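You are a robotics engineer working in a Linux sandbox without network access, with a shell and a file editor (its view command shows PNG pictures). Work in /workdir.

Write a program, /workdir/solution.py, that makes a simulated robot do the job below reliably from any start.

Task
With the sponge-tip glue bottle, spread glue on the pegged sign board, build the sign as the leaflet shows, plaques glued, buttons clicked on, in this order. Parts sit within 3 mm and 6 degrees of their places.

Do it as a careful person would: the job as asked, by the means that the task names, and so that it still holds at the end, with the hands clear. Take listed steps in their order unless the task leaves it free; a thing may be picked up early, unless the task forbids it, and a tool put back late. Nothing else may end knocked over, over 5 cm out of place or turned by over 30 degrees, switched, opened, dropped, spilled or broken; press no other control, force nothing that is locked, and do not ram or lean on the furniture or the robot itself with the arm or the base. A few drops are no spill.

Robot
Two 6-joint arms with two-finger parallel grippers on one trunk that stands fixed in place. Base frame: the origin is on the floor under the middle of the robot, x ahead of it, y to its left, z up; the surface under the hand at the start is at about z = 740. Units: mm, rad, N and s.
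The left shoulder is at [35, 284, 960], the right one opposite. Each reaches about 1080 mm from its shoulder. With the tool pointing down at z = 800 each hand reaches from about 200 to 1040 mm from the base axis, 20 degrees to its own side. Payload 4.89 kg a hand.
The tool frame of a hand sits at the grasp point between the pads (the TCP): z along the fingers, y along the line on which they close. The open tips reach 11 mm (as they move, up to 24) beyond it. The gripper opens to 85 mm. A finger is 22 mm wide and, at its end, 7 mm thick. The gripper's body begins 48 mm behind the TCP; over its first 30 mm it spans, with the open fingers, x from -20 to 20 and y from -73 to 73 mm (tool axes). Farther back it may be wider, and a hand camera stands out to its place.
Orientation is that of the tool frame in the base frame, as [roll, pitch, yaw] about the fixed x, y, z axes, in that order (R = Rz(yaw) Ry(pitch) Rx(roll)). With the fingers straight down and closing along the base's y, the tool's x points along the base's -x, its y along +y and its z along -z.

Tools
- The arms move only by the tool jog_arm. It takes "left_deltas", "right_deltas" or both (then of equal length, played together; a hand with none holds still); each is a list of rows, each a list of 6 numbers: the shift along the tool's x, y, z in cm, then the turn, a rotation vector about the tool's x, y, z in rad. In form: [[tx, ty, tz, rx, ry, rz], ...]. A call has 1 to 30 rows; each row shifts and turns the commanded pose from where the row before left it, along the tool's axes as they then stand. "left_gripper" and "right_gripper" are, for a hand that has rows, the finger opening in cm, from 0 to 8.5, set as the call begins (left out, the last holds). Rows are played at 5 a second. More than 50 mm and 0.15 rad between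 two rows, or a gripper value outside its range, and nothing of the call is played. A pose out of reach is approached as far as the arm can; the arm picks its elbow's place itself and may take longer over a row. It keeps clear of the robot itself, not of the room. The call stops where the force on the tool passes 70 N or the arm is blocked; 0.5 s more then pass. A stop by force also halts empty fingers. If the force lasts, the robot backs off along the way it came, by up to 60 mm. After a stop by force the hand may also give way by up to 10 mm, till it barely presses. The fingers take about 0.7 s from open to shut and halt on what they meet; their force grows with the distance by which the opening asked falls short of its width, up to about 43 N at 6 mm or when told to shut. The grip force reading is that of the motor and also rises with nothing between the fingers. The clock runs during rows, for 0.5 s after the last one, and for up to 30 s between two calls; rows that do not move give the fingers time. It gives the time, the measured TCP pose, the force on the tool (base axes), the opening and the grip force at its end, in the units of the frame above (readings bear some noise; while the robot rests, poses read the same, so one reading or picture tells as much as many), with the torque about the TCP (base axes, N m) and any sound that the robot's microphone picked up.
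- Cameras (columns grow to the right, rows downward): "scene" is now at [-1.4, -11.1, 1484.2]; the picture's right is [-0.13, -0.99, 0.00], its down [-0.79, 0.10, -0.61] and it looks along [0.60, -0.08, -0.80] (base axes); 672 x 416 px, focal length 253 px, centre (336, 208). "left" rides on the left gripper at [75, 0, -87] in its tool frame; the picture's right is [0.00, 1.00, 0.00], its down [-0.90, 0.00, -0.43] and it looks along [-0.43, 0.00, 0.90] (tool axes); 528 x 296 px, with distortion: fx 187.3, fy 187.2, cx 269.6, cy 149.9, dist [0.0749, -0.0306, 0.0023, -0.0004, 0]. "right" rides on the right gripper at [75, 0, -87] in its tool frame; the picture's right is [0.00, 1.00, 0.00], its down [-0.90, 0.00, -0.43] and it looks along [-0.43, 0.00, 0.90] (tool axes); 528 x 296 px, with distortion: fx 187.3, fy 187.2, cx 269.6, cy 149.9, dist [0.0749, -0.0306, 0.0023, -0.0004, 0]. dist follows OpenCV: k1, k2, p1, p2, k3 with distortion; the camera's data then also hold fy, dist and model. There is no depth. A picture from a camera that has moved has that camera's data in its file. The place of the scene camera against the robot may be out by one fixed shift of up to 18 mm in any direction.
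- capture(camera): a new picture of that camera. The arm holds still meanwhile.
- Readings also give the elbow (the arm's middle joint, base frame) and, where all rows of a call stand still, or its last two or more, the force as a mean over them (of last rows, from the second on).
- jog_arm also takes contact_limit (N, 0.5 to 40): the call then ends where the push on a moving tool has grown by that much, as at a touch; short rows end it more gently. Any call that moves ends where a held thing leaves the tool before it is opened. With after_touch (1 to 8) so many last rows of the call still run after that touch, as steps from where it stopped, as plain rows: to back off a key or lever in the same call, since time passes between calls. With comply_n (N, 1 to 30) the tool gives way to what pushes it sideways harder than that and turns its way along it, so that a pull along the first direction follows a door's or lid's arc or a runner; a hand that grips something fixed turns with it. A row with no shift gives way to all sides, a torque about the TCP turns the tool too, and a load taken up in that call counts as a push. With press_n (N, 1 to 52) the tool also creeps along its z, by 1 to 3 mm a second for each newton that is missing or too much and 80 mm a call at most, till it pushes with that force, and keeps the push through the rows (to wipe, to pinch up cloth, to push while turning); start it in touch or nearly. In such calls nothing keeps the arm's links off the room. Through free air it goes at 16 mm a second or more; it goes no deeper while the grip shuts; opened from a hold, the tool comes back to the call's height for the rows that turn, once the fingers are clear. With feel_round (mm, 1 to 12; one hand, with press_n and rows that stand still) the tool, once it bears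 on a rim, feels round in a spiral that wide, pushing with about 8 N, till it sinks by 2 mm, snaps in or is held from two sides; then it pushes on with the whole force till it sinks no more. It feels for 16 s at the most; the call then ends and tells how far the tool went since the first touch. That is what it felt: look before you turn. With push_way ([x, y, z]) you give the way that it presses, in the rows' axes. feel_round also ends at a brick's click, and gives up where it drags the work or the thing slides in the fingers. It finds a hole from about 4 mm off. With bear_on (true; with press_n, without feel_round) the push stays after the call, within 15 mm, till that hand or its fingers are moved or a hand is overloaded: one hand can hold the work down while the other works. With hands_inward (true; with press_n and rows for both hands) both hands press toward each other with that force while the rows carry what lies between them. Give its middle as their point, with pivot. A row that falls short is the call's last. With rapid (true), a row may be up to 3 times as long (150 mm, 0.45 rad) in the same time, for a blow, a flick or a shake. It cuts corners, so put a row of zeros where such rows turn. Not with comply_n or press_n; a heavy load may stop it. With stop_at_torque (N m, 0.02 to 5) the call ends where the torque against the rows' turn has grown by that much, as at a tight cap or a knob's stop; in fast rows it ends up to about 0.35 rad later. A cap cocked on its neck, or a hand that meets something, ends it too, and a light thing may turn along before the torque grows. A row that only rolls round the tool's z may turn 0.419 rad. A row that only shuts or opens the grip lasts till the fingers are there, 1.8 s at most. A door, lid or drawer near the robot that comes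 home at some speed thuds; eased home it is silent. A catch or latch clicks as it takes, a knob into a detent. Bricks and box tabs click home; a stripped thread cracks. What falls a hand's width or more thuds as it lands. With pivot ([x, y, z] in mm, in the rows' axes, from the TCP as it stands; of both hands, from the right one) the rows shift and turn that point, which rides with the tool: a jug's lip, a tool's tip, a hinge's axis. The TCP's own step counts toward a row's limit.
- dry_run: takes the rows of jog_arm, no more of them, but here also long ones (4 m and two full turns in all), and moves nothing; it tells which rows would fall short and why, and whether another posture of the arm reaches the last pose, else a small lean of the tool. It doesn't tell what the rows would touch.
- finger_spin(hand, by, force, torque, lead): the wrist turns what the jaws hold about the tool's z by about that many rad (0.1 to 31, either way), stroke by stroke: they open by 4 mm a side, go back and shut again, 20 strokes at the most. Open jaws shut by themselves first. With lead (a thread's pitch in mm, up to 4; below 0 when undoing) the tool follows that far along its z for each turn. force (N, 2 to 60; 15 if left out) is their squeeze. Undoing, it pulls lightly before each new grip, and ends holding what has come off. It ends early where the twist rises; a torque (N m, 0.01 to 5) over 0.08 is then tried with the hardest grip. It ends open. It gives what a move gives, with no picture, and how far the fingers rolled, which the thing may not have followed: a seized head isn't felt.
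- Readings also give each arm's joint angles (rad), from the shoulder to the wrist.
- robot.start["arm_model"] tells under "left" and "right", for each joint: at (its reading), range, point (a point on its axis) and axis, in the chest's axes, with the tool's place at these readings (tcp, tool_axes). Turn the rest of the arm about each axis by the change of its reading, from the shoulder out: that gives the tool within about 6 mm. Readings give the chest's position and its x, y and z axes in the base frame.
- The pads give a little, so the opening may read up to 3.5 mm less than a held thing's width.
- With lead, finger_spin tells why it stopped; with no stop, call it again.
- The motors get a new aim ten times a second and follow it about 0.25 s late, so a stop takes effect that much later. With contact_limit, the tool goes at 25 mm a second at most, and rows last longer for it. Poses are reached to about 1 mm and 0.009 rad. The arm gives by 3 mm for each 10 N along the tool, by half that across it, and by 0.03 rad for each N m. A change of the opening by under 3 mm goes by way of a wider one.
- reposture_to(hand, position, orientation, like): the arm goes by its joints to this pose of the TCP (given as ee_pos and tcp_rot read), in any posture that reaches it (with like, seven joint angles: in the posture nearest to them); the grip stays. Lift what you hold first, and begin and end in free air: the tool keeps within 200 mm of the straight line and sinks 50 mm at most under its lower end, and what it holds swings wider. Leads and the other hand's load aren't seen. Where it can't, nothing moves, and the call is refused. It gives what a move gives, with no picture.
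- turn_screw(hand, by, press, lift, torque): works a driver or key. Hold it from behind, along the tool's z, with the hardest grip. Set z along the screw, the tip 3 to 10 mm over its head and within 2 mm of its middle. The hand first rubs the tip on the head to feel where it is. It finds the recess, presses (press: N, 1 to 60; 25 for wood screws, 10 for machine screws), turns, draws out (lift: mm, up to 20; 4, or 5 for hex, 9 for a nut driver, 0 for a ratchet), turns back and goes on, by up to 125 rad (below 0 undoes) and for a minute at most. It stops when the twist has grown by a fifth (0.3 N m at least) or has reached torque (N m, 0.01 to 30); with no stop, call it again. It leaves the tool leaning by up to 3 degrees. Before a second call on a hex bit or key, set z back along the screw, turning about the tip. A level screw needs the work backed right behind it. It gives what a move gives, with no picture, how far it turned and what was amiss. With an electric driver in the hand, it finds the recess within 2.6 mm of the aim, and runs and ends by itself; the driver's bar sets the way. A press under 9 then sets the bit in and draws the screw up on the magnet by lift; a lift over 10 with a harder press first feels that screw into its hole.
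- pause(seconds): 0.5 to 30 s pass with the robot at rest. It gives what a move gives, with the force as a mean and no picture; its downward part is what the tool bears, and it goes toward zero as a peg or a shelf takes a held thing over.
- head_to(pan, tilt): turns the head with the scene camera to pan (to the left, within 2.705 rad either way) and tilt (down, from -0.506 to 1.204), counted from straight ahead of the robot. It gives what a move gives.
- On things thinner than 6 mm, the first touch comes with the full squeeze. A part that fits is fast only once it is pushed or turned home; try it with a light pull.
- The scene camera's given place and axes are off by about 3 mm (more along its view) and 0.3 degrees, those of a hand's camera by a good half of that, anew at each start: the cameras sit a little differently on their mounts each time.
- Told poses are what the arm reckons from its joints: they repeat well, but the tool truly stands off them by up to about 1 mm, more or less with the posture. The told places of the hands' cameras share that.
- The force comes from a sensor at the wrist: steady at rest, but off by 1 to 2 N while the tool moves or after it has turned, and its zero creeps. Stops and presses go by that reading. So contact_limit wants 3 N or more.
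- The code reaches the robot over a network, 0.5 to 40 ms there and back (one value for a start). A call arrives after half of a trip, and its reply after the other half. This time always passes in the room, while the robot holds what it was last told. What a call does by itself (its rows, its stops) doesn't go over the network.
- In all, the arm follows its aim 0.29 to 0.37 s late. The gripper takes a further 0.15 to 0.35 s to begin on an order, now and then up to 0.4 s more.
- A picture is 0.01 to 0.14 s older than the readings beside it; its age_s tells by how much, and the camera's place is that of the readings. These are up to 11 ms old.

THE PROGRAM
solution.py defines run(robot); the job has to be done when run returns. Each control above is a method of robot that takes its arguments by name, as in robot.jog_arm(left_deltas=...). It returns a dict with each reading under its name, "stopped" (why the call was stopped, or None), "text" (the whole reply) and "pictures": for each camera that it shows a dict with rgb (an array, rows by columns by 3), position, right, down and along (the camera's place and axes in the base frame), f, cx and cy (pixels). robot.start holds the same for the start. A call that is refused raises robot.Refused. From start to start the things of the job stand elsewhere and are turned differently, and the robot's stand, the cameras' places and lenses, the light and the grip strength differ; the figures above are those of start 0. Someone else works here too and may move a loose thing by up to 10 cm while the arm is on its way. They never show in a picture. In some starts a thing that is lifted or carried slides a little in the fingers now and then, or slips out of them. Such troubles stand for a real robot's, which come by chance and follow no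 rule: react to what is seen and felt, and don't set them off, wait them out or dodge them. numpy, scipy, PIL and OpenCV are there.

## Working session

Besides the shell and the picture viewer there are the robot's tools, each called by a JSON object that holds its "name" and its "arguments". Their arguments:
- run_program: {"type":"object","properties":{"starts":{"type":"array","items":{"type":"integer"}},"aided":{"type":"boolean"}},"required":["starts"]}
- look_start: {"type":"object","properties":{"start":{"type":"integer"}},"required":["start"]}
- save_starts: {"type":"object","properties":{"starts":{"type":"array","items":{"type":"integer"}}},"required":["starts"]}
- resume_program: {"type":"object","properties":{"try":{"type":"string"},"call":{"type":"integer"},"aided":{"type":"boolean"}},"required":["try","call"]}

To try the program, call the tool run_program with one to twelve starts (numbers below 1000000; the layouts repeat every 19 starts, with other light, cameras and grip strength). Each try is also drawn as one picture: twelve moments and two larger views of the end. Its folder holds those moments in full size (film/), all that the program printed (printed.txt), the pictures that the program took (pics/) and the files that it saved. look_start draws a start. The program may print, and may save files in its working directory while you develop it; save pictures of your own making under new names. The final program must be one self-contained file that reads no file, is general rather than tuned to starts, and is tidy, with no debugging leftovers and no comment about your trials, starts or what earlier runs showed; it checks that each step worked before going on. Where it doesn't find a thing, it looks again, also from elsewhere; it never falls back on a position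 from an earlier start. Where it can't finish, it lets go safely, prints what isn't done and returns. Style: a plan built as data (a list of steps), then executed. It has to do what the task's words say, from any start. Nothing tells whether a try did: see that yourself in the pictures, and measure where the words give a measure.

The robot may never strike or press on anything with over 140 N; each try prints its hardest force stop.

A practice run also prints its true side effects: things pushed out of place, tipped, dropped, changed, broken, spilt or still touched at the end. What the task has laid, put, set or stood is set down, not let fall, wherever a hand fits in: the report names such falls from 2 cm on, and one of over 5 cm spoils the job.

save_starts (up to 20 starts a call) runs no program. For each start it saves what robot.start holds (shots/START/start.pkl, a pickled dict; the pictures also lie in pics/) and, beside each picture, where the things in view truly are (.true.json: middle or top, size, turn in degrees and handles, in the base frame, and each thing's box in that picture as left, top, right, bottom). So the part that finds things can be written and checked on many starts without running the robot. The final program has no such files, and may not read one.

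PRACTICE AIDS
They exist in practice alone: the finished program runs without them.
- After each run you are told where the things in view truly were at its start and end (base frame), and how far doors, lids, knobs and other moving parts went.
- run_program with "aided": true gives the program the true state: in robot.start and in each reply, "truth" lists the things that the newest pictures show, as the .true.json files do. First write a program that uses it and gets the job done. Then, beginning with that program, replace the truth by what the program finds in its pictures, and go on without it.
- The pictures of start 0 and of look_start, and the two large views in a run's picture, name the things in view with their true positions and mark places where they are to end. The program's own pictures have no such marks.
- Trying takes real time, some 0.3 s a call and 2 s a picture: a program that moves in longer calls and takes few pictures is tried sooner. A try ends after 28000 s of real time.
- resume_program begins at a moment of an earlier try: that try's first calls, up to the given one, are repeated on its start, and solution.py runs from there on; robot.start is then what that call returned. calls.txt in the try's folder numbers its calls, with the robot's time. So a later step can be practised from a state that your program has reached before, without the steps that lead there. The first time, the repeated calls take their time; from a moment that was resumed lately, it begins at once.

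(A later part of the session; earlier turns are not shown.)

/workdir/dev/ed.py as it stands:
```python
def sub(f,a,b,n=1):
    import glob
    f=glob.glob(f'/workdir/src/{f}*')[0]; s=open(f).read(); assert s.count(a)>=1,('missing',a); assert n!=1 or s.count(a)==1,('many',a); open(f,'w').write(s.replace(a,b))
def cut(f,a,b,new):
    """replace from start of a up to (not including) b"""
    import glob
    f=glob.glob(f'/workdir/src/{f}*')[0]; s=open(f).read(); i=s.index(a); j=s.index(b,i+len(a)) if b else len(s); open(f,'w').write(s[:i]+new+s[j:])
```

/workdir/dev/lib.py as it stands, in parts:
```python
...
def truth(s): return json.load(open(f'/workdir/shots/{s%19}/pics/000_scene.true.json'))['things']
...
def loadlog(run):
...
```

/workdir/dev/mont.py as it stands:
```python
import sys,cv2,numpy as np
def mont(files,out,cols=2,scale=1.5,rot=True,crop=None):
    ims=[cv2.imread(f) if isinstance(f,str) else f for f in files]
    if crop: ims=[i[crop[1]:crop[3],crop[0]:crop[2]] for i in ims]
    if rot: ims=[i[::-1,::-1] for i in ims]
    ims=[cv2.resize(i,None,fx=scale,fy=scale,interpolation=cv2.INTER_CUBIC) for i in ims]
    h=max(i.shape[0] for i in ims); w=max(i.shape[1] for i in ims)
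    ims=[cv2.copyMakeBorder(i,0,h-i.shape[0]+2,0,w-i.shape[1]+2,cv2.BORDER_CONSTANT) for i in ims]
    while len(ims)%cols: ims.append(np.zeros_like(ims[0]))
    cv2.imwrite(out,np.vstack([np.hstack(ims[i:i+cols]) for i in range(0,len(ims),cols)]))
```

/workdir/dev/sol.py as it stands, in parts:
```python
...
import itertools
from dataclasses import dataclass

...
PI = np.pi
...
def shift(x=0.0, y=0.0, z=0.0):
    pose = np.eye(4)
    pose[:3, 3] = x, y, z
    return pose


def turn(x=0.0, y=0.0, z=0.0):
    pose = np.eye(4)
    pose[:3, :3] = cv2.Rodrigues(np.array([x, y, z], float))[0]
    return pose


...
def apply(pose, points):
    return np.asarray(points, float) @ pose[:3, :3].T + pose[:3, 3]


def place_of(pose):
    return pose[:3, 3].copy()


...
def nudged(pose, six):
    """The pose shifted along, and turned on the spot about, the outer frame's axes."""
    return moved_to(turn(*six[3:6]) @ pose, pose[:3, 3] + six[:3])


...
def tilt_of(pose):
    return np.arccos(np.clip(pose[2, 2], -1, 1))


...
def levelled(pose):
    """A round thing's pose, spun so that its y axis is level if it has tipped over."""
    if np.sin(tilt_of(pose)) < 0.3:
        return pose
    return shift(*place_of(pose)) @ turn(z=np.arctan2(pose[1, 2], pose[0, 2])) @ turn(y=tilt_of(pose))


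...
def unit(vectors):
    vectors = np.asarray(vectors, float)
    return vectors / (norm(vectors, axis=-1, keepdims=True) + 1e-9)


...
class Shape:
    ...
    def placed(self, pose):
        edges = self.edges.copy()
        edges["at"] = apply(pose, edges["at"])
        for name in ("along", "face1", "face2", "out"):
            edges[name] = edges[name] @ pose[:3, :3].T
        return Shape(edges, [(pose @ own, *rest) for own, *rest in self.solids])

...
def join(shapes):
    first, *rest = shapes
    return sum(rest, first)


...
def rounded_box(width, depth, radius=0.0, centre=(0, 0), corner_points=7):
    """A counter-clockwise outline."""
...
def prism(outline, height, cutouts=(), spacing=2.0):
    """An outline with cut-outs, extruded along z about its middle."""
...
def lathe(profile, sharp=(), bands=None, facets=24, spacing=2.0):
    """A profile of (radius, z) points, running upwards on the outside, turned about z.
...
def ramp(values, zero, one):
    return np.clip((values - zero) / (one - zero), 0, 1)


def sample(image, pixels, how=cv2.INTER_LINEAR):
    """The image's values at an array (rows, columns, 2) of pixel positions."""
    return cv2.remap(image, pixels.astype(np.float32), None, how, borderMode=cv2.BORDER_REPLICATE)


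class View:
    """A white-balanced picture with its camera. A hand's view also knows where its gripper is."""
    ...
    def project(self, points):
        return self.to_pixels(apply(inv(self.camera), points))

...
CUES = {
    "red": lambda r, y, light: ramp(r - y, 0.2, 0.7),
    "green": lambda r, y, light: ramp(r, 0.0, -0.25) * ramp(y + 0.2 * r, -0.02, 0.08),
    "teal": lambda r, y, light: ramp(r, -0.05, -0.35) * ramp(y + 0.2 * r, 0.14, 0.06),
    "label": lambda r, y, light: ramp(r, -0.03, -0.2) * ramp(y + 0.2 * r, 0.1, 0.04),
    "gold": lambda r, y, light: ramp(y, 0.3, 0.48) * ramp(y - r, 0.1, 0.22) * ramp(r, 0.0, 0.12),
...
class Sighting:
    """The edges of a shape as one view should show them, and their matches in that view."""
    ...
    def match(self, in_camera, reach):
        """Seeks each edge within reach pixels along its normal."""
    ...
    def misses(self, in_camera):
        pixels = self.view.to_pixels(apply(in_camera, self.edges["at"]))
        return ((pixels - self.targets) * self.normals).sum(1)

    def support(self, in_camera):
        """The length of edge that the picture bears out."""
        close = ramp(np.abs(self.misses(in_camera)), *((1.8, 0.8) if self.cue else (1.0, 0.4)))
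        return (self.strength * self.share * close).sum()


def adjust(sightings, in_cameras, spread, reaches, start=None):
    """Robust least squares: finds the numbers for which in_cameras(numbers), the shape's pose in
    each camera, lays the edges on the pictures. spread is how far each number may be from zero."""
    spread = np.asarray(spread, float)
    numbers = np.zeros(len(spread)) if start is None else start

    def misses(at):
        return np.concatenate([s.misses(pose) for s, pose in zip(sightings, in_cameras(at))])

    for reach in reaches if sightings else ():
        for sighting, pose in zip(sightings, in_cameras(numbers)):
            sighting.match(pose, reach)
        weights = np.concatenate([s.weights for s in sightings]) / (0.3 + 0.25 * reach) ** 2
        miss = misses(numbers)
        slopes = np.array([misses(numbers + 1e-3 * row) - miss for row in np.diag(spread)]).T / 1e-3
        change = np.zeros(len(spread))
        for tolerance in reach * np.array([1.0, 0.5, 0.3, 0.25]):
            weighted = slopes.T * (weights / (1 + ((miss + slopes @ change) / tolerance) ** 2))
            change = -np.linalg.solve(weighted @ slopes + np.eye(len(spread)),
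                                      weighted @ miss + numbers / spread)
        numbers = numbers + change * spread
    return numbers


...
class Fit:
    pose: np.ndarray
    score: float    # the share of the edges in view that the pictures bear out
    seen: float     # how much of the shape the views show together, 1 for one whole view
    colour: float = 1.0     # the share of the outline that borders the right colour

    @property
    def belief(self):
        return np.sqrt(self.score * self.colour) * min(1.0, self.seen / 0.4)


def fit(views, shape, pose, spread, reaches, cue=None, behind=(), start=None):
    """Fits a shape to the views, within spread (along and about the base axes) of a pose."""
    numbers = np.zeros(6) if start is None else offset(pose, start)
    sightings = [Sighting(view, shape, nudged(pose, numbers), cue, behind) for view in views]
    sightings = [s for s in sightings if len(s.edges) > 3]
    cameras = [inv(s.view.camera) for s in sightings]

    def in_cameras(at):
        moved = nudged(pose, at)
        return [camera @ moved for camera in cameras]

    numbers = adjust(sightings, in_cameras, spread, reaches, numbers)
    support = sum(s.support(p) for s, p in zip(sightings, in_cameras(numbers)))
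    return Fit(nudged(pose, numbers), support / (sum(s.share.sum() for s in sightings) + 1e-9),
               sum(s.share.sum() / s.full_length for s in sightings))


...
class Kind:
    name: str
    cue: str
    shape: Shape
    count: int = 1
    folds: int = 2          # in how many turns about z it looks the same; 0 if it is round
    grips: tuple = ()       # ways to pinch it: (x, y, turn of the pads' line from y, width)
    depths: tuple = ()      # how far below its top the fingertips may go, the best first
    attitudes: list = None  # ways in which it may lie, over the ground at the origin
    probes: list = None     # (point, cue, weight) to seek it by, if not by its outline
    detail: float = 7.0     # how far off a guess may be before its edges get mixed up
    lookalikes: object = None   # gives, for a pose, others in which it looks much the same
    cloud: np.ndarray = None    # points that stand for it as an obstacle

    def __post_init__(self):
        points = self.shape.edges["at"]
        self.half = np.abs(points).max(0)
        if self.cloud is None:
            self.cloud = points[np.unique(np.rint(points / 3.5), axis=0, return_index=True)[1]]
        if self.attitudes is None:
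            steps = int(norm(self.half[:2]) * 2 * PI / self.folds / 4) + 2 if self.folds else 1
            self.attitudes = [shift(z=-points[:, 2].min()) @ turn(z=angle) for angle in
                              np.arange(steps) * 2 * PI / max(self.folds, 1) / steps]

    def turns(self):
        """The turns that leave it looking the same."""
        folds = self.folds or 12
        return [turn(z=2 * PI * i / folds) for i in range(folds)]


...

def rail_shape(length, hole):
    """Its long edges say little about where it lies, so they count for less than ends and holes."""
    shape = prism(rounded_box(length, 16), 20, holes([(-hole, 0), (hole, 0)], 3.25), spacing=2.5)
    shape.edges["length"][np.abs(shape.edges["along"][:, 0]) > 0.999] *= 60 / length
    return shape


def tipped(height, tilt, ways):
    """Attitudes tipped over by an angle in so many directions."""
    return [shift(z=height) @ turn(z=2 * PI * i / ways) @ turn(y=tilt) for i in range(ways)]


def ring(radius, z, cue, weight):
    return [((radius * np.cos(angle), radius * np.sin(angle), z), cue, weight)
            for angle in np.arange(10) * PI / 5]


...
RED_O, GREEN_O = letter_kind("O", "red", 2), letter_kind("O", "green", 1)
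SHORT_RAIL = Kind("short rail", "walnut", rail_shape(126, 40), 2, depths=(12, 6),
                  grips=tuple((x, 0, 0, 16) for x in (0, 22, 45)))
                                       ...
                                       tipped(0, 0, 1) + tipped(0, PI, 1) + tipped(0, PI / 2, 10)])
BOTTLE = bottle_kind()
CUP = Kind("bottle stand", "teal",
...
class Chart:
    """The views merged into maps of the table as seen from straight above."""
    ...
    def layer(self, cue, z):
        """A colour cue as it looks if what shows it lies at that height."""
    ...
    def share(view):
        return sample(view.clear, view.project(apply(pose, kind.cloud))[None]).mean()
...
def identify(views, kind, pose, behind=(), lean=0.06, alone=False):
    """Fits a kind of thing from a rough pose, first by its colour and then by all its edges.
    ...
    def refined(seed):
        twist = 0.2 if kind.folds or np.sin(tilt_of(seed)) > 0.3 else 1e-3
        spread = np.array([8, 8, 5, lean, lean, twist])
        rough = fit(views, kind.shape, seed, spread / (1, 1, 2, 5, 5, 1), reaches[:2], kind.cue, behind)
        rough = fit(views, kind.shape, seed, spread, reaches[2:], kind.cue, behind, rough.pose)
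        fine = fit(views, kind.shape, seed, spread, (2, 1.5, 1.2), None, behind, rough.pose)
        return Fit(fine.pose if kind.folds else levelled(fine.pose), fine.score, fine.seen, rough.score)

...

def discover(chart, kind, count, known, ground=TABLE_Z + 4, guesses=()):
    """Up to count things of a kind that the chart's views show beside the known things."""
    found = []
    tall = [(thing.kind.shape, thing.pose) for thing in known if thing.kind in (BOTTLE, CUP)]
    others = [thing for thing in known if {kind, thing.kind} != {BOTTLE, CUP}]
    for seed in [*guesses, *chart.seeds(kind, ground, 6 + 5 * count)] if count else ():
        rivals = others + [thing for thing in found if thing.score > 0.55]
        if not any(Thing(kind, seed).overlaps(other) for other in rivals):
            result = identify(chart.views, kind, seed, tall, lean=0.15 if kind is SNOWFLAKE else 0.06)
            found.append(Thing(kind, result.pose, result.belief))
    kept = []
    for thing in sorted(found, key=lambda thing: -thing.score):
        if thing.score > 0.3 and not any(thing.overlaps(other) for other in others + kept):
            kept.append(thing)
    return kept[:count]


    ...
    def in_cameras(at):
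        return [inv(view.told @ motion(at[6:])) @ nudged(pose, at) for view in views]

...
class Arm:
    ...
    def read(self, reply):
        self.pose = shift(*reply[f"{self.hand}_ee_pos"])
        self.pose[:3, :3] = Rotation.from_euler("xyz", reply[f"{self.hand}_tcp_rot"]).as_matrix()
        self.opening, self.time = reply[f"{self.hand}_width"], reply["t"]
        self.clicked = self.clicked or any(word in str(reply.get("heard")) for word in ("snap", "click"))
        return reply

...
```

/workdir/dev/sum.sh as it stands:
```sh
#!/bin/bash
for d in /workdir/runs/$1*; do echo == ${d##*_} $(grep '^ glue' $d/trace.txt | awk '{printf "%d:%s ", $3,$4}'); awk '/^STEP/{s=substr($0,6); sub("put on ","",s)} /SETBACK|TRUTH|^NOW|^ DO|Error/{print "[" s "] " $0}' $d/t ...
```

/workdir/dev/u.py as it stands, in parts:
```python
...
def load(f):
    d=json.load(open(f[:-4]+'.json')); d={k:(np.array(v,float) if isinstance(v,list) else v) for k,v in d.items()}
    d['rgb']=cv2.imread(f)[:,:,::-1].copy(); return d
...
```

```bash
cd /workdir; awk '/^STEP put on button 4/{p=1} p' runs/019_start17/trace.txt | grep -v "rapid.*85.00" | cut -c1-250 | sed -n '1,9p;30,50p'; echo; for s in 4 11 16; do grep -B8 -A7 "DO tamp" runs/019_start$s/trace.txt | sed -e 's/err \[[^]]*\]//' | cut -c1-170 | head -17; done
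```

```text
STEP put on button 4 of 4
 choose left [ 214.5  -200.93  746.97] merit 0.02 hold [  5.81 -10.07  22.06] w 16 tilt 29.54 room 1.05
   . 936.70 r 11 {'rapid': True} None at [ 479.4 -365.3 1289.7] err [-0.5  -0.3  -0.2  -1.57 -7.01  7.59] F [-0.9, -1.1, -0.7] w 21.10  
 refit button [149, 150] True [0.89 0.99 0.99 0.32] col 0.61 moved [-0.45  0.26 -0.4  42.4  30.83 -0.58] z 746.56 tilt 4.20 4.20
 choose left [ 214.05 -200.67  746.56] merit 0.43 hold [  5.81 -10.07  22.06] w 16 tilt 32.53 room 1.41
   . 944.40 l 4 {'rapid': True} 21.00 at [ 221.1 -212.   874.4] err [-0.05 -0.32  0.17  0.48 -4.77 -4.48] F [0.5, 1.1, -1.6] w 21.10  
 refit button [149, 150, 151] True [0.93 0.99 1.   1.   0.22] col 0.56 moved [  0.04   0.03   0.65 -43.43 -59.03   0.7 ] z 747.22 tilt 3.58 0.00
   . 947.60 l 2 {} None at [ 220.2 -210.7  869.6] err [ 0.29  0.01 -0.8  -1.57  4.75 -3.41] F [-0.3, 1.6, -0.5] w 21.10   settle x2
   . 953.60 l 26 {'contact_limit': 6} None at [ 220.1 -211.9  772.4] err [ -0.1   -1.2    3.13   1.42 -10.51  -0.35] F [0.2, 0.4, 0.3] w 21.10 stopped in row 26 (left hand): TOUCH 
SETBACK the fingers met something beside the button view 177 [1.   0.99 0.2 ] ['mount', 'fetch', 'take', 'pick_up', 'close_on']
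   . 1085.80 l 7 {} None at [ 220.7 -210.6  880.6] err [ 0.9   0.2   0.6  -2.61  0.51  0.96] F [-0.6, 0.7, -0.3] w 21.10  
   . 1097.50 l 8 {'rapid': True} None at [ 477.5  365.5 1289.7] err [-2.4   0.5  -0.2  -1.59 -7.    1.59] F [0.3, -1.9, 1.2] w 84.60  
SURVEY 178 188 board [385.12 -44.73 753.92] leaf [611.11 -37.67 735.08] 0.75 bottle stand 0.71; glue bottle 0.41 [ 287. -182.  796.] t0; button 0.71 [ 214. -201.  744.] t90 N 21
 DO drag_out
   . 1134.80 l 15 {'rapid': True} 30 at [ 216.1 -202.6  872.6] err [-0.62  2.55  1.06 -2.84 -1.08  5.94] F [0.0, 0.3, 0.2] w 29.60  
 refit button [188] True [0.99 0.99 0.99 0.99 0.17] col 0.48 moved [   -0.26     0.84     3.22  -835.38 -1399.47   839.14] z 747.22 tilt 0.02 0.00
   . 1136.40 l 1 {} 0 at [ 216.2 -202.7  872.6] err [ 0.1 -0.1  0.  -0.  -0.  -0. ] F [0.1, 0.1, 0.3] w 0.00  
   . 1144.20 l 35 {'contact_limit': 4} None at [ 215.9 -202.9  779.8] err [-0.3  -0.2  12.12 -0.    0.   -2.  ] F [-0.3, 0.8, 1.4] w 0.00 stopped in row 3 (left hand): TOUCH 
   . 1147.60 l 14 {'press_n': 8} None at [ 224.1 -235.3  779.8] err [-0.86  1.41  0.    4.36  0.45 -1.23] F [-1.6, 3.2, 4.9] w 0.00  
   . 1148.90 l 3 {} None at [ 224.4 -236.8  807.4] err [ 0.3  -1.5  -2.4  -3.87 -1.3   2.56] F [0.0, 0.5, -0.9] w 0.00  
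 DO find_again
 DO drag_out
   . 1155.50 l 7 {'rapid': True} 30 at [ 224.1 -235.1  865.4] err [ 0.05  0.83  0.34  4.94 -0.57 -5.43] F [-0.1, 0.2, 0.6] w 30.00  
 refit button [191] True [0.84 0.76 0.71 0.44] col 0.73 moved [    0.12    -0.49    -0.65     8.57 -1510.8    -10.87] z 741.73 tilt 2.67 2.67
   . 1156.90 l 1 {} 0 at [ 224.  -235.1  865.4] err [-0.1  0.   0.  -0.   0.   0. ] F [0.2, 0.2, 0.3] w 0.00  
   . 1163.70 l 34 {'contact_limit': 4} None at [ 225.1 -236.3  779.6] err [ 1.1  -1.2  13.61 -0.    0.    0.  ] F [-0.5, 0.9, 1.0] w 0.00 stopped in row 30 (left hand): TOUCH 
   . 1167.20 l 14 {'press_n': 8} None at [ 225.7 -270.8  767.2] err [  0.6   0.5 -12.4  -0.    0.    0. ] F [-0.3, 0.6, 0.2] w 0.00  
   . 1168.40 l 3 {} None at [ 225.6 -270.3  797.3] err [-0.1  0.5  0.1 -0.   0.   0. ] F [-0.4, 0.7, -0.8] w 0.00  
 DO find_again
 choose left [ 222.75 -244.34  745.28] merit -8.29 hold [-20.93  -6.31   0.02] w 13.56 tilt 30.00 room 0.30

 load green O 90 [0.83 0.82] change [ 0.31 -0.05  0.06  0.13  0.52  1.76] loose [ 0.37 -0.07  0.    2.28  2.89  2.65]
 board 90 0.70 0.87 [-0.05  0.06 -0.25]
   . 543.40 l 2 {} None at [420.2 -13.  801.6]  F [-0.1, -0.4, -0.4] w 48.00   settle x3
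   . 544.90 l 7 {'contact_limit': 8} None at [420.3 -12.9 797. ]  F [-0.5, 0.7, 0.8] w 48.00 stopped in row 5 (left hand): TOUCH 
   . 562.80 l 3 {'press_n': 10, 'feel_round': 3} None at [416.2  -9.2 783.8]  F [0.4, -3.9, 8.6] w 48.00  {'the left tool went since the first touch': [-3.9, 3.6, -3.6]}
   . 564.60 l 6 {'press_n': 12} None at [416.2  -9.1 783.8]  F [0.4, -2.9, 11.2] w 48.00  
   . 566.20 l 1 {} 54.00 at [416.2  -9.1 783.8]  F [-0.5, 0.3, 0.2] w 54.00  
   . 567.50 l 3 {} None at [415.1  -7.2 814. ]  F [-0.1, 0.6, 0.6] w 54.00  
 DO tamp
 choose right [419.76 -12.9  767.93] merit 4.34 hold [ 0.    0.   29.37] w 32 tilt 0.00 room 14.99
   . 570.80 l 13 {'rapid': True} None at [ 481.4  362.9 1290.8]  F [0.5, 7.9, -0.9] w 54.00  
   . 574.00 r 12 {'rapid': True} 32 at [419.3 -13.2 835. ]  F [-0.5, -0.6, 0.8] w 32.10  
   . 575.80 r 6 {} None at [420.3 -12.9 827.4]  F [-1.2, 0.0, 1.1] w 32.10   settle x1
   . 579.20 r 12 {'contact_limit': 6} None at [420.5 -12.9 797. ]  F [0.1, -0.2, 0.9] w 32.30 stopped in row 12 (right hand): TOUCH 
   . 581.60 r 6 {'press_n': 18.0} None at [421.1 -12.8 796.8]  F [-0.4, -3.7, 17.2] w 31.60  
   . 582.90 r 3 {} None at [420.  -12.5 824.6]  F [0.4, -0.6, -0.3] w 31.20  
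```

```bash
cd /workdir; awk '/^STEP put on green O/{p=1} /^STEP put on short/{p=0} p' runs/019_start4/trace.txt | grep -v "rapid.*85.00" | cut -c1-220 | sed -n '1,20p'; cat > dev/thr.py <<'E'
import glob,sys,re,collections
C=collections.defaultdict(list)
for d in sorted(glob.glob(f'/workdir/runs/{sys.argv[1]}')):
    try: T=open(d+'/trace.txt').read()
    except: continue
    o=[]
    for s in T.split('STEP ')[1:]:
        if not s.startswith('put on'): continue
        n=s.split('\n')[0][7:-5]; a=len(re.findall(r"\n load (?!glue)",s)); f=s.count('feel_round'); t=s.count('DO tamp')
        h=re.findall(r"\n   \. \S+ (.) \d+ \{'contact_limit': 8",s)
        if a>1 or f or t: o.append(f"{n}({h[-1] if h else ''}):{a}"+'f'*f+'T'*t)
    print(d.split('/')[-1],T.count(' seat '),' '.join(o))
E
python3 dev/thr.py '01[589]*'
```

```text
STEP put on green O 2 of 3
 choose left [403.61 159.02 751.02] merit 8.82 hold [ 0.    0.   19.31] w 48 tilt 0.51 room 25.61
 refit green O [86, 87] True [0.84 0.84 0.87 0.88 0.84] col 0.82 moved [ 0.34 -0.17  1.18 -8.23 -3.3  -0.34] z 752.21 tilt 0.21 0.00
 choose left [403.95 158.85 752.21] merit 8.83 hold [ 0.    0.   19.31] w 48 tilt 0.00 room 25.59
   . 517.90 l 8 {'rapid': True} 62.00 at [404.6 158.4 790. ] err [ 0.65 -0.45  0.36 -4.26  4.17 -0.16] F [0.6, 6.3, -0.5] w 62.00  
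 refit green O [86, 87, 88] True [0.86 0.86 0.89 0.89 0.82] col 0.81 moved [-0.07  0.02 -0.03 -0.07 -0.16  0.9 ] z 752.18 tilt 0.52 0.01
   . 519.80 l 6 {} None at [403.3 158.9 785.7] err [-0.57  0.03 -0.3   3.46 -5.8  -1.05] F [0.4, 5.7, -0.5] w 62.00   settle x1
   . 521.20 l 4 {'contact_limit': 6} None at [404.2 158.9 771.2] err [ 0.9  -0.   -0.29  0.    0.    0.  ] F [0.1, 0.0, 0.1] w 62.00  
   . 523.30 l 1 {} 0 at [404.2 158.9 771.2] err [0. 0. 0. 0. 0. 0.] F [0.2, -0.2, 0.1] w 48.00  
   . 524.40 l 2 {} None at [403.9 159.2 781.4] err [-0.3   0.3   0.2   0.84  1.82  0.  ] F [-0.5, 0.6, -0.1] w 48.00  
   . 527.00 l 10 {'rapid': True} None at [419.5 -13.9 813. ] err [ 0.07 -0.62  0.35 -4.97  0.82 -2.66] F [-0.6, -5.3, 0.6] w 48.00  
 load green O 89 [0.83 0.83] change [-0.46 -0.19  0.11  0.14  0.22 -2.56] loose [-0.66 -0.22  0.38  3.35 -3.46 -1.24]
 board 89 0.69 0.87 [ 0.4  -0.03 -1.38]
   . 536.10 l 2 {} None at [420.  -13.1 801.9] err [-0.01 -0.24  0.64 -3.69  1.93 -7.72] F [0.1, -5.6, 0.4] w 48.00   settle x7
   . 537.50 l 7 {'contact_limit': 8} None at [420.3 -12.8 797.2] err [ 0.3  0.3 12.   0.  -0.  -0. ] F [-0.3, 0.3, 0.8] w 48.00 stopped in row 5 (left hand): TOUCH 
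   . 539.30 l 6 {'rapid': True} None at [420.1 -13.2 813.1] err [ 0.09 -0.34  0.34  3.24  0.39  1.28] F [-0.3, -0.1, 1.1] w 48.00  
 load green O 90 [0.83 0.82] change [ 0.31 -0.05  0.06  0.13  0.52  1.76] loose [ 0.37 -0.07  0.    2.28  2.89  2.65]
 board 90 0.70 0.87 [-0.05  0.06 -0.25]
   . 543.40 l 2 {} None at [420.2 -13.  801.6] err [ 0.21  0.11  0.28  3.73 -0.31  0.77] F [-0.1, -0.4, -0.4] w 48.00   settle x3
   . 544.90 l 7 {'contact_limit': 8} None at [420.3 -12.9 797. ] err [ 0.1  0.1 12.1  0.  -0.   0. ] F [-0.5, 0.7, 0.8] w 48.00 stopped in row 5 (left hand): TOUCH 
015_start0 19 
015_start1 0 
015_start10 0 
015_start13 0 
015_start17 2 
015_start2 0 
015_start3 0 
015_start4 10 
015_start5 2 
015_start6 2 
015_start8 0 
015_start9 2 
018_start1 3 
018_start2 3 
018_start3 3 
018_start5 3 
018_start9 3 
019_start11 19 
019_start13 14 snowflake 1(r):2 green O 2(l):2 red O 3(l):2 long rail 1(r):2 long rail 2(r):4fTTTTT
019_start16 19 green H 2(l):2 long rail 2(r):2
019_start17 18 red O 3(l):1T long rail 2(l):1TT
019_start18 13 snowflake 1(r):2 snowflake 2(l):2 red O 3(l):2T long rail 1(r):2TTTTT
019_start4 12 snowflake 1(r):2 green O 2(l):2fT
019_start5 19 red O 3(r):1T long rail 2(r):2
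019_start8 18 long rail 2(r):2 button 4(r):3ffT
```

```bash
cd /workdir; cat > dev/st.sh <<'E'
#!/bin/bash
# st.sh RUN 'step text' [from-pattern] [width]
awk -v s="$2" -v f="${3:-STEP}" '/^STEP/{p=index($0,s)>0; q=0} p&&$0~f{q=1} q' /workdir/runs/$1/trace.txt | grep -v "rapid.*85.00" | sed -e 's/err \[[^]]*\]//' -e "s/'//g" -e 's/ None at//' -e 's/stopped in row//' -e 's/  */ /g' -e 's/(\(left\|right\) hand)//' | cut -c1-${4:-170}
E
chmod +x dev/st.sh; dev/st.sh 019_start5 'red O 3' '^ load' | head -6;  dev/st.sh 019_start18 'red O 3' '^ load' | head -11; dev/st.sh 019_start18 'snowflake 1' '^ load' ; dev/st.sh 019_start13 'green O' '^ load'; dev/st.sh 019_start16 'green H' '^ load'
```

```text
 load red O 93 [0.65 0.67] change [-0.18 0.38 0.16 -0.02 -0.67 -3.85] loose [ -1.35 0.44 1.7 -5.76 -33.81 -2.96]
 board 93 0.73 0.66 [-0.4 0.04 1.84]
 . 568.30 r 6 {} [446.6 -66.5 801.4] F [-0.5, -1.1, 0.8] w 48.10 settle x6
 . 570.60 r 7 {contact_limit: 8} [446.6 -66.6 788.1] F [-0.6, 0.3, -0.1] w 48.10 7 : TOUCH 
 . 572.40 r 6 {press_n: 12} [446.7 -66.2 785.9] F [-3.7, -1.6, 13.1] w 48.10 
 . 574.40 r 1 {} 54.10 at [446.7 -66.2 785.9] F [-0.7, 0.6, 0.0] w 54.30 
 load red O 100 [0.94 0.94] change [-0.32 -0.29 0.22 0.44 0.46 0.61] loose [-0.68 -0.28 0.73 6.45 -5.66 3.87]
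 board 100 0.71 0.67 [ 0.04 -0.06 0.54]
 . 602.90 l 6 {} [397. -66.3 802.3] F [1.5, 0.5, 1.6] w 48.00 settle x6
 . 604.20 l 7 {contact_limit: 8} [397.4 -66.4 798.1] F [-0.1, -0.2, 0.5] w 48.00 4 : TOUCH 
 . 606.00 l 6 {rapid: True} [397.1 -66.2 813.5] F [-0.5, -0.3, 0.2] w 48.00 
 load red O 101 [0.94 0.93] change [-0.37 0.35 -0.04 0.46 -0.73 -0.85] loose [-0.45 0.36 0.06 6.12 -5.07 1.62]
 board 101 0.70 0.68 [ 0.21 0.03 -0.2 ]
 . 608.90 l 2 {} [397.1 -65.4 801.7] F [-0.4, 0.0, 0.2] w 48.00 settle x2
 . 611.00 l 7 {contact_limit: 8} [396.8 -65.7 785.1] F [0.0, -0.3, 0.2] w 48.00 
 . 612.80 l 6 {press_n: 12} [396.7 -65.7 783.8] F [-3.1, 2.4, 12.6] w 48.00 
 . 614.80 l 1 {} 54.00 at [396.8 -65.8 783.9] F [0.0, 0.0, 0.4] w 54.30 
 load snowflake 58 [0.65 0.71] change [ 0.22 -0.5 0.1 0. 0.34 -9.93] loose [-1.69 -0.62 2.92 11.87 11.27 -3.32]
 board 58 0.66 0.35 [ 0.6 -0.81 1.79]
 . 337.70 r 2 {} [539.1 -39.8 792.3] F [-0.9, -2.7, -2.4] w 28.80 settle x7
 . 338.90 r 6 {contact_limit: 8} [539.6 -39.9 791.3] F [0.0, 0.4, -0.5] w 28.80 4 : TOUCH 
 . 340.40 r 4 {rapid: True} [537.9 -39.5 804.8] F [0.6, -0.1, 0.1] w 28.80 
 load snowflake 59 [0.46 0.72] change [ -1.83 0.06 2.58 -1.38 143.36 2.28] loose [ -1.83 0.06 2.58 -1.38 143.36 2.28]
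 board 59 0.66 0.35 [ 0.04 0.11 -0.28]
 . 349.30 r 2 {} [533.8 -39.5 794.1] F [-0.1, -0.4, 0.3] w 28.80 settle x7
 . 351.10 r 6 {contact_limit: 8} [533.6 -39.4 781.5] F [-0.1, -0.3, 3.3] w 28.80 
 . 352.90 r 6 {press_n: 8} [533.5 -39.3 781.4] F [1.0, -1.4, 7.4] w 28.80 
 . 354.90 r 1 {} 34.80 at [533.5 -39.3 781.5] F [0.0, 0.5, 0.2] w 34.30 
 . 356.10 r 3 {} [533.2 -39.4 813.1] F [0.2, -0.1, -0.8] w 34.30 
 board 60 0.67 0.40 [-0.05 -0.04 -0.41]
 seat snowflake [0.83 0.49] by touch [ 0.2 0.39 -1.23]
 load green O 89 [0.88 0.88] change [ 0.47 0.4 0.31 0.12 0.81 -3.9 ] loose [ -0.38 0.42 1.49 -2.43 -13.17 -5.48]
 board 89 0.68 0.91 [ 0.07 0.02 -0.86]
 . 541.00 l 2 {} [426.2 -19.1 801.7] F [-3.4, 0.8, 2.8] w 48.00 settle x7
 . 542.50 l 7 {contact_limit: 8} [425.7 -19.5 798.1] F [0.1, 0.1, -0.9] w 48.00 5 : TOUCH 
 . 544.30 l 6 {rapid: True} [426.1 -19.6 814.4] F [-0.1, 0.2, -0.1] w 48.00 
 load green O 90 [0.89 0.88] change [-0.21 0.09 0.18 0.07 0.05 0.73] loose [ -0.92 0.12 1.15 -3.05 -13.71 -0.84]
 board 90 0.69 0.91 [0.13 0.03 0.27]
 . 555.30 l 2 {} [426.3 -19.4 802.4] F [0.0, 0.2, -0.6] w 48.00 settle x9
 . 557.40 l 7 {contact_limit: 8} [425.6 -19.3 788.5] F [-0.2, 0.4, 1.0] w 48.00 7 : TOUCH 
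 . 559.30 l 6 {press_n: 12} [425.6 -19.6 787.7] F [-2.9, 1.8, 12.4] w 48.00 
 . 560.90 l 1 {} 54.00 at [425.5 -19.6 787.7] F [-0.4, -0.1, 0.5] w 54.40 
 . 562.10 l 3 {} [425.3 -19.3 818.3] F [0.1, 0.2, 0.2] w 54.40 
 board 91 0.66 0.98 [ 0.06 -0.19 0.1 ]
 seat green O [0.72 0.61] by touch [-0.35 -0.37 -0.73]
 load green H 73 [0.82 0.85] change [ 0.03 -0.17 0.3 -0.71 0.16 4.69] loose [ -1.45 -0.16 1.99 -9.11 -19.57 0.9 ]
 board 73 0.79 0.57 [-0.2 -0.08 0.52]
 . 445.60 l 2 {} [689.3 98.4 801.8] F [0.5, -0.7, -1.0] w 48.10 settle x9
 . 447.00 l 7 {contact_limit: 8} [689.8 99.1 799.1] F [-0.3, 0.9, 1.1] w 48.10 4 : TOUCH 
 . 448.90 l 6 {rapid: True} [689.9 99. 813.2] F [0.2, 0.0, 0.8] w 48.10 
 load green H 74 [0.84 0.84] change [-0.67 0.11 0.05 -0.48 -1.83 -0.85] loose [ -1.64 0.1 1.2 -4.02 -23.01 -1.96]
 board 74 0.79 0.57 [-0.07 -0.04 0.26]
 . 455.10 l 2 {} [689.8 99.9 801.5] F [0.1, 0.9, 0.5] w 48.10 settle x5
 . 457.40 l 7 {contact_limit: 8} [689.6 100.1 789. ] F [-0.2, -0.7, 1.7] w 48.10 7 : TOUCH 
 . 459.30 l 6 {press_n: 12} [689.7 100.1 788.6] F [-2.7, 1.1, 11.8] w 48.10 
 . 460.90 l 1 {} 54.10 at [689.7 100.1 788.6] F [-0.7, -0.6, 0.3] w 54.00 
 . 462.20 l 3 {} [688.8 99.9 818.7] F [-0.5, 0.1, -1.0] w 54.00 
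 board 75 0.75 0.69 [ 0.13 0.01 -0.33]
 seat green H [0.77 0.84] by touch [0.12 0.17 1.15]
```

```bash
cd /workdir; cat > /tmp/b.py <<'E'
import sys; sys.path.insert(0,'/workdir/dev')
from lib import *
D=pickle.load(open('/tmp/bdata.pkl','rb'))
K=Kind("button","gold",lathe([(0,-7),(8, -7), (8, 2.7), (6.9, 5.2), (3.8, 7), (0, 7)],facets=32,spacing=1.6),4,folds=0)
CUES['yel']=lambda r,y,l: -2.5*np.exp(-y)
def holes(views,p):
    num=den=0
    for v in views:
        f=-unit(apply(inv(p),place_of(v.camera)))[2]
        pts=[(0,0,-7)]+[(5.5*np.cos(a),5.5*np.sin(a),-7) for a in np.arange(8)*PI/4]
        l=sample(v.image,v.project(apply(p,pts))[None])[0].mean(1)
        w=ramp(f,.3,.6); num+=w*np.log(np.median(l[1:])/l[0]); den+=w
    return num/(den+1e-9),den
def miss(views,p):
    p=fit(views,K.shape,p,(3,3,3,.03,.03,.1),(2,1.5,1.5),'yel').pose
    m=[];w=[]
    for v in views:
        s=Sighting(v,K.shape,p,'yel'); c=inv(v.camera)@p
        if len(s.edges)>3: s.match(c,2); m.append(s.misses(c)); w.append(s.weights)
    m,w=np.concatenate(m),np.concatenate(w); mu=np.average(m,weights=w)
    return mu,np.average(np.minimum(np.abs(m-mu),1),weights=w)
for n,(r,idx,p,cs) in enumerate(D):
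    if n in (0,1,2,9,10,13,16,19,20,31,32,37,38): continue
    vs=[View(dict(c,rgb=cv2.imdecode(c['rgb'],1)),m,c['tool'],c['w']) for c,m in cs]
    s=f'{n} '
    for views in (vs[:2],vs):
        for name,atts in (('up',tipped(0,0,1)),('dn',tipped(-3,PI,1)),('ly',tipped(0,PI/2,12))):
            f=max((identify(views,K,shift(*place_of(p))@a,lean=.03) for a in atts),key=lambda f:f.belief)
            s+=f' {name} %.2f %.2f'%miss(views,f.pose) if name!='dn' else ' dn'
            if name!='up': s+=' h%.2f/%.1f'%holes(views,f.pose)
        s+=' |'
    print(s)
E
time python3 /tmp/b.py
```

```text
3  up 0.51 0.34 dn h-0.18/2.0 ly 0.34 0.45 h0.00/0.0 | up 0.53 0.31 dn h-0.16/3.0 ly 0.35 0.51 h0.00/0.0 |
4  up 0.04 0.18 dn h-0.12/2.0 ly 0.04 0.47 h0.00/0.0 | up 0.11 0.26 dn h-0.12/3.0 ly -0.02 0.49 h0.00/0.0 |
5  up 0.10 0.18 dn h-0.12/2.0 ly 0.11 0.41 h0.00/0.0 | up 0.18 0.24 dn h-0.12/3.0 ly -0.01 0.49 h0.00/0.0 |
6  up 0.08 0.16 dn h-0.13/2.0 ly 0.04 0.44 h0.00/0.0 | up 0.16 0.20 dn h-0.11/3.0 ly -0.00 0.43 h0.00/0.0 |
7  up 0.42 0.37 dn h-0.12/2.0 ly 0.23 0.45 h0.00/0.0 | up 0.51 0.44 dn h-0.09/3.0 ly 0.43 0.51 h-0.01/0.7 |
8  up 0.25 0.17 dn h-0.11/2.0 ly -0.03 0.38 h0.00/0.0 | up 0.22 0.25 dn h-0.09/3.0 ly -0.01 0.44 h0.00/0.0 |
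11  up -0.00 0.18 dn h-0.15/2.0 ly -0.23 0.47 h0.00/0.0 | up -0.01 0.20 dn h-0.10/3.0 ly -0.21 0.47 h0.01/0.4 |
12  up 0.07 0.21 dn h-0.15/2.0 ly -0.09 0.46 h0.00/0.0 | up 0.21 0.31 dn h-0.12/3.0 ly -0.16 0.45 h0.00/0.0 |
14  up -0.10 0.32 dn h-0.13/2.0 ly -0.42 0.51 h0.00/0.0 | up -0.11 0.42 dn h-0.12/3.0 ly -0.31 0.48 h0.00/0.0 |
15  up 0.49 0.31 dn h-0.20/2.0 ly 0.30 0.44 h0.00/0.0 | up 0.46 0.34 dn h-0.19/3.0 ly 0.40 0.46 h0.00/0.0 |
17  up 0.76 0.52 dn h-0.19/2.0 ly 0.59 0.54 h0.00/0.0 | up 0.71 0.51 dn h-0.17/3.0 ly 0.51 0.47 h0.00/0.0 |
18  up 0.64 0.41 dn h-0.11/2.0 ly 0.50 0.47 h0.00/0.0 | up 0.67 0.45 dn h-0.11/3.0 ly 0.69 0.48 h0.00/0.0 |
21  up 0.89 0.46 dn h-0.12/2.0 ly 0.79 0.47 h0.00/0.0 | up 0.87 0.43 dn h-0.11/3.0 ly 0.70 0.53 h0.00/0.0 |
22  up 0.07 0.18 dn h-0.08/2.0 ly 0.10 0.43 h0.00/0.0 | up 0.18 0.25 dn h-0.09/3.0 ly -0.11 0.51 h0.00/0.0 |
23  up -0.14 0.38 dn h-0.10/2.0 ly -0.09 0.47 h0.00/0.0 | up 0.08 0.38 dn h-0.11/3.0 ly 0.04 0.48 h0.00/0.0 |
24  up 0.30 0.22 dn h1.41/2.0 ly 0.30 0.45 h0.00/0.0 | up 0.30 0.23 dn h1.30/3.0 ly 0.31 0.46 h0.00/0.0 |
25  up 0.03 0.15 dn h-0.14/2.0 ly 0.04 0.49 h0.00/0.0 | up 0.14 0.21 dn h-0.13/3.0 ly 0.07 0.46 h0.05/0.3 |
26  up 0.49 0.51 dn h-0.12/2.0 ly 0.28 0.48 h0.00/0.0 | up 0.47 0.44 dn h-0.09/3.0 ly 0.42 0.43 h0.34/0.7 |
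27  up 0.49 0.54 dn h-0.11/2.0 ly 0.22 0.51 h0.00/0.0 | up 0.61 0.56 dn h-0.09/3.0 ly 0.48 0.53 h0.00/0.0 |
28  up 0.01 0.34 dn h-0.09/2.0 ly -0.14 0.28 h0.00/0.0 | up 0.11 0.36 dn h-0.07/3.0 ly -0.02 0.28 h0.00/0.0 |
29  up 0.03 0.18 dn h-0.10/2.0 ly 0.06 0.48 h0.00/0.0 | up 0.21 0.34 dn h-0.08/3.0 ly -0.04 0.51 h0.03/0.5 |
30  up 0.80 0.52 dn h-0.13/2.0 ly 0.56 0.45 h0.00/0.0 | up 0.82 0.60 dn h-0.13/3.0 ly 0.66 0.52 h0.00/0.0 |
33  up 0.52 0.45 dn h-0.09/2.0 ly 0.66 0.48 h0.00/0.0 | up 0.51 0.47 dn h-0.09/3.0 ly 0.72 0.50 h0.41/0.6 |
34  up 0.27 0.47 dn h-0.17/2.0 ly 0.34 0.54 h0.00/0.0 | up 0.25 0.50 dn h-0.19/3.0 ly 0.56 0.49 h-0.09/0.0 |
35  up 0.53 0.47 dn h-0.12/2.0 ly 0.28 0.36 h0.00/0.0 | up 0.46 0.42 dn h-0.14/3.0 ly 0.29 0.38 h0.00/0.0 |
36  up 0.30 0.44 dn h-0.16/2.0 ly 0.55 0.52 h0.00/0.0 | up 0.31 0.50 dn h-0.18/3.0 ly 0.57 0.47 h0.00/0.0 |
39  up 0.59 0.55 dn h-0.14/2.0 ly 0.36 0.38 h0.00/0.0 | up 0.60 0.56 dn h-0.12/3.0 ly 0.34 0.43 h0.00/0.0 |
real	0m14.715s
user	0m14.735s
sys	0m0.096s
```

```bash
cd /workdir; cp -r src dev/src_v2; cat > /tmp/e.py <<'E'
import sys; sys.path.insert(0,'/workdir/dev')
from ed import *
sub('30','''    colour: float = 1.0     # the share of the outline that borders the right colour
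''','''    miss: float = 0.0       # in pixels, the mean over the edges that were matched
    colour: float = 1.0     # the share of the outline that borders the right colour
''')
cut('30','    support = sum(s.support(p)',None,'''    support, miss, weight = np.full(3, 1e-12) + sum(
        s.agreement(in_camera) for s, in_camera in zip(sightings, in_cameras(numbers)))
    return Fit(nudged(pose, numbers), support / (sum(s.share.sum() for s in sightings) + 1e-9),
               sum(s.share.sum() / s.full_length for s in sightings), miss / weight)


''')
cut('30','    def support(self','\n\ndef adjust','''    def agreement(self, in_camera):
        """The length of edge that the picture bears out, the weighted misses, and their weight."""
        misses = np.abs(self.misses(in_camera))
        close = ramp(misses, *((1.8, 0.8) if self.cue else (1.0, 0.4)))
        return np.array([(self.strength * self.share) @ close, self.weights @ np.minimum(misses, 1),
                         self.weights.sum()])
''')
sub('40','''    cloud: np.ndarray = None ''','''    mouths: tuple = ()          # poses of the openings of its holes, z pointing out
    cloud: np.ndarray = None ''')
cut('40','SHORT_RAIL = Kind','BOTTLE = bottle_kind','''SHORT_RAIL = rail_kind("short rail", 126, 40, 0, (0, 22, 45))
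LONG_RAIL = rail_kind("long rail", 310, 143, PI / 2, (52, 40, 0, 85))
BUTTON = Kind("button", "gold",
              lathe([(0, -7), (8, -7), (8, 2.7), (6.9, 5.2), (3.8, 7), (0, 7)], facets=32, spacing=1.6),
              4, folds=0, grips=((0, 0, 0, 16),), depths=(11.5, 9), mouths=(turn(PI) @ shift(z=7),),
              lookalikes=lambda pose: [shift(*place_of(pose)) @ attitude for attitude in
                                       tipped(0, 0, 1) + tipped(-2, PI, 1) + tipped(0, PI / 2, 12)])
''')
cut('40','def rail_shape','\n\ndef tipped','''def rail_kind(name, length, hole, yaw, grips):
    """Its long edges say little about where it lies, so they count for less than ends and holes."""
    shape = prism(rounded_box(length, 16), 20, holes([(-hole, 0), (hole, 0)], 3.25), spacing=2.5)
    shape.edges["length"][np.abs(shape.edges["along"][:, 0]) > 0.999] *= 60 / length
    along = turn(z=yaw)[:3, 0]
    return Kind(name, "walnut", shape.placed(turn(z=yaw)), 2, depths=(12, 6),
                grips=tuple((*(at * along[:2]), yaw, 16) for at in grips),
                mouths=tuple(shift(*(at * along)) @ turn(flip) @ shift(z=10)
                             for at in (hole, -hole) for flip in (0, PI)),
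                lookalikes=lambda pose: [max((pose @ turn(*(roll * along)) for roll in (PI / 2, -PI / 2)),
                                             key=lambda rolled: rolled[2, 2])])
''')
cut('50','        return Fit(fine.pose if','\n\ndef discover','''        return replace(fine, pose=fine.pose if kind.folds else levelled(fine.pose), colour=rough.score)

    others = kind.lookalikes(pose) if kind.lookalikes and not alone else []
    return max(map(refined, [pose] + others), key=lambda found: (
        found.belief - found.miss / 2 + hole_evidence(views, kind, found.pose) / 3))


def hole_evidence(views, kind, pose):
    """From -1 to 1: whether the holes that would face the cameras look darker than their rims."""
    spots = [(0, 0, 0)] + [point for point, _, _ in ring(5.5, 0, None, 0)]
    total, weights = 0.0, 0.5
    for view, mouth in itertools.product(views, kind.mouths):
        pixels = view.project(apply(pose @ mouth, spots))[None]
        light = sample(view.image, pixels)[0].mean(1) + 0.005
        facing = unit(apply(inv(pose @ mouth), place_of(view.camera)))[2]
        weight = ramp(facing, 0.3, 0.6) * sample(view.clear, pixels).min()
        total += weight * (2 * ramp(light[0] / np.median(light[1:]), 1.0, 0.8) - 1)
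        weights += weight
    return total / weights


def confirm(view, kind, pose, behind=()):
    """How well a view bears out, by edges and colour, that a thing has a pose."""
    edges, colour = (fit([view], kind.shape, pose, (0.5, 0.5, 0.3, 1e-3, 1e-3, 0.01), (2, 1.2), cue, behind)
                     for cue in (None, kind.cue if kind is not BOTTLE else None))
    return replace(edges, colour=colour.score)
''')
sub('00','import dataclass','import dataclass, replace')
sub('50','colour=rough.score)','''colour=rough.score,
                       miss=fine.miss + rough.miss)''')
E
python3 /tmp/e.py; cat > /tmp/b.py <<'E'
import sys; sys.path.insert(0,'/workdir/dev')
from lib import *
D=pickle.load(open('/tmp/bdata.pkl','rb')); K=BUTTON
for n,(r,idx,p,cs) in enumerate(D):
    vs=[View(dict(c,rgb=cv2.imdecode(c['rgb'],1)),m,c['tool'],c['w']) for c,m in cs]
    true=1 if n==24 else 2 if n in (26,27,28) or n>=33 else 0
    s=f'{n}({true})'
    for views in (vs[:2],vs):
        F=[identify(views,K,a,lean=.1,alone=True) for a in K.lookalikes(p)]
        M=[f.belief-f.miss/2+hole_evidence(views,K,f.pose)/3 for f in F]; M=[M[0],M[1],max(M[2:])]
        s+=' %.2f'%(M.pop(true)-max(M))
    print(s,end=' | ')
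print()
# rails
for run in ('019_start4','019_start13','019_start17','019_start8'):
    V,L=loadlog(run)
    for k,e in L:
        if k=='refit' and 'rail' in e['kind'] and len(e['views'])==3:
            K=SHORT_RAIL if 'short' in e['kind'] else LONG_RAIL; s=f"{run} {K.name} {e['views']}"
            for n in (2,3):
                views=[V[i] for i in e['views'][:n]]
                for a in [e['after']]+K.lookalikes(e['after']):
                    f=identify(views,K,a,lean=.1,alone=True); s+=' t%.0f b%.2f m%.2f h%.2f;'%(np.degrees(tilt_of(f.pose)),f.belief,f.miss,hole_evidence(views,K,f.pose))
                s+=' |'
            print(s)
E
time python3 /tmp/b.py
```

```text
0(0) 0.22 0.21 | 1(0) 0.23 0.29 | 2(0) 0.18 0.28 | 3(0) 0.18 0.18 | 4(0) 0.10 0.09 | 5(0) 0.14 0.18 | 6(0) 0.21 0.17 | 7(0) 0.13 0.28 | 8(0) 0.19 0.08 | 9(0) 0.20 0.24 | 10(0) 0.18 0.13 | 11(0) 0.24 0.23 | 12(0) 0.19 0.10 | 13(0) 0.13 0.19 | 14(0) 0.06 0.05 | 15(0) 0.06 0.26 | 16(0) 0.17 0.07 | 17(0) 0.18 -0.16 | 18(0) 0.27 0.26 | 19(0) 0.06 0.03 | 20(0) 0.09 0.07 | 21(0) 0.08 0.09 | 22(0) 0.22 0.28 | 23(0) 0.21 0.11 | 24(1) 0.26 0.30 | 25(0) 0.18 0.23 | 26(2) 0.29 0.35 | 27(2) 0.27 0.42 | 28(2) 0.14 0.23 | 29(0) 0.11 0.19 | 30(0) 0.18 0.17 | 31(0) 0.23 0.17 | 32(0) 0.17 0.25 | 33(2) 0.12 0.24 | 34(2) 0.01 0.19 | 35(2) 0.07 0.14 | 36(2) -0.04 0.29 | 37(2) 0.22 0.19 | 38(2) 0.10 0.17 | 39(2) 0.19 0.29 | 
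019_start4 short rail [97, 98, 99] t0 b0.75 m0.51 h0.89; t79 b0.61 m0.64 h-0.11; | t0 b0.70 m0.72 h0.92; t79 b0.49 m0.86 h-0.12; |
019_start4 short rail [102, 103, 104] t0 b0.83 m0.63 h0.89; t92 b0.65 m0.57 h0.00; | t0 b0.85 m0.70 h0.92; t109 b0.58 m0.73 h-0.70; |
019_start4 short rail [115, 116, 117] t7 b0.51 m1.01 h-0.83; t90 b0.72 m0.70 h0.00; | t7 b0.41 m1.12 h-0.62; t91 b0.72 m0.74 h0.00; |
019_start4 short rail [128, 129, 130] t10 b0.41 m1.04 h-0.89; t89 b0.69 m0.78 h0.00; | t11 b0.38 m1.15 h-0.69; t89 b0.73 m0.76 h0.00; |
019_start4 short rail [141, 142, 143] t10 b0.51 m0.94 h-0.79; t90 b0.75 m0.72 h0.00; | t10 b0.44 m1.04 h-0.70; t89 b0.77 m0.83 h0.00; |
019_start4 short rail [154, 155, 156] t8 b0.46 m0.94 h-0.89; t91 b0.71 m0.79 h0.13; | t8 b0.41 m1.09 h-0.70; t89 b0.73 m0.74 h0.01; |
019_start13 short rail [98, 99, 100] t0 b0.77 m0.69 h0.89; t102 b0.53 m0.90 h-0.53; | t0 b0.74 m0.75 h0.92; t99 b0.35 m1.28 h-0.36; |
019_start13 short rail [103, 104, 105] t0 b0.70 m0.81 h0.89; t77 b0.50 m0.95 h-0.62; | t0 b0.70 m0.85 h0.92; t77 b0.43 m1.08 h-0.35; |
019_start13 long rail [108, 109, 110] t0 b0.68 m0.78 h0.89; t78 b0.55 m0.96 h-0.39; | t0 b0.64 m0.87 h0.91; t78 b0.47 m1.09 h-0.19; |
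019_start13 long rail [114, 115, 116] t0 b0.82 m0.65 h0.89; t112 b0.67 m0.54 h-0.67; | t0 b0.80 m0.66 h0.91; t109 b0.54 m0.83 h-0.44; |
019_start13 long rail [152, 153, 154] t5 b0.37 m1.04 h-0.62; t99 b0.44 m0.95 h-0.44; | t3 b0.35 m1.06 h-0.58; t76 b0.47 m0.80 h-0.44; |
019_start13 long rail [167, 168, 169] t6 b0.68 m0.82 h0.46; t78 b0.57 m0.72 h-0.37; | t6 b0.63 m0.87 h0.36; t79 b0.47 m1.03 h-0.35; |
019_start17 short rail [104, 105, 106] t0 b0.58 m0.80 h0.89; t79 b0.44 m0.83 h-0.21; | t0 b0.54 m0.87 h0.92; t79 b0.32 m1.05 h-0.52; |
019_start17 short rail [109, 110, 111] t0 b0.70 m0.73 h0.89; t92 b0.42 m0.98 h0.00; | t0 b0.70 m0.83 h0.92; t70 b0.39 m1.14 h-0.68; |
019_start17 long rail [114, 115, 116] t1 b0.65 m0.69 h0.80; t100 b0.46 m0.95 h-0.11; | t0 b0.65 m0.79 h0.86; t100 b0.37 m1.16 h-0.09; |
019_start17 long rail [119, 120, 121] t1 b0.57 m0.81 h0.80; t87 b0.45 m0.96 h0.00; | t1 b0.53 m0.88 h0.86; t101 b0.34 m1.07 h-0.25; |
019_start8 short rail [96, 97, 98] t1 b0.82 m0.59 h0.89; t112 b0.69 m0.42 h-0.61; | t1 b0.84 m0.79 h0.92; t108 b0.53 m0.63 h-0.65; |
019_start8 short rail [101, 102, 103] t0 b0.68 m0.69 h0.89; t79 b0.50 m0.75 h-0.44; | t0 b0.67 m0.73 h0.92; t79 b0.40 m1.00 h-0.43; |
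019_start8 long rail [106, 107, 108] t0 b0.66 m0.77 h0.80; t101 b0.52 m0.88 h-0.10; | t0 b0.64 m0.82 h0.86; t102 b0.50 m0.94 h0.08; |
019_start8 long rail [111, 112, 113] t0 b0.70 m0.67 h0.89; t100 b0.46 m0.96 h-0.25; | t0 b0.66 m0.78 h0.91; t100 b0.39 m1.10 h-0.29; |
real	0m25.120s
user	0m24.862s
sys	0m0.263s
```

```bash
cd /workdir; cat > /tmp/b.py <<'E'
import sys; sys.path.insert(0,'/workdir/dev')
from lib import *
print([ (t['name'],t.get('size')) for t in truth(8) if 'mat' in t['name'] or 'tray' in t['name']])
ims=[]
for s in (4,5,8,13,17,18):
    V,L=loadlog(f'019_start{s}')
    e=[e for k,e in L if k=='survey'][0]
    views=V[e['views'][0]:e['views'][1]]
    ch=Chart(views,e['middle']-(260,600),e['middle']+(340,600))
    m=ch.layer('mat',746)[90:-90,90:-90]
    im=np.dstack([m*200]*3).astype(np.uint8)
    f=np.zeros(m.shape,np.uint8); ij=np.rint((e['mats'][:,:2]-ch.grid[0,0])/2).astype(int); f[ij[:,0],ij[:,1]]=1
    f=cv2.morphologyEx(f,cv2.MORPH_CLOSE,np.ones((3,3))); im[(f-cv2.erode(f,np.ones((3,3))))>0]=(0,0,255)
    ims.append(im)
mont(ims,'v/a.png',2,1.4)
E
rm -f v/a.png; python3 /tmp/b.py
```

```text
[]
```

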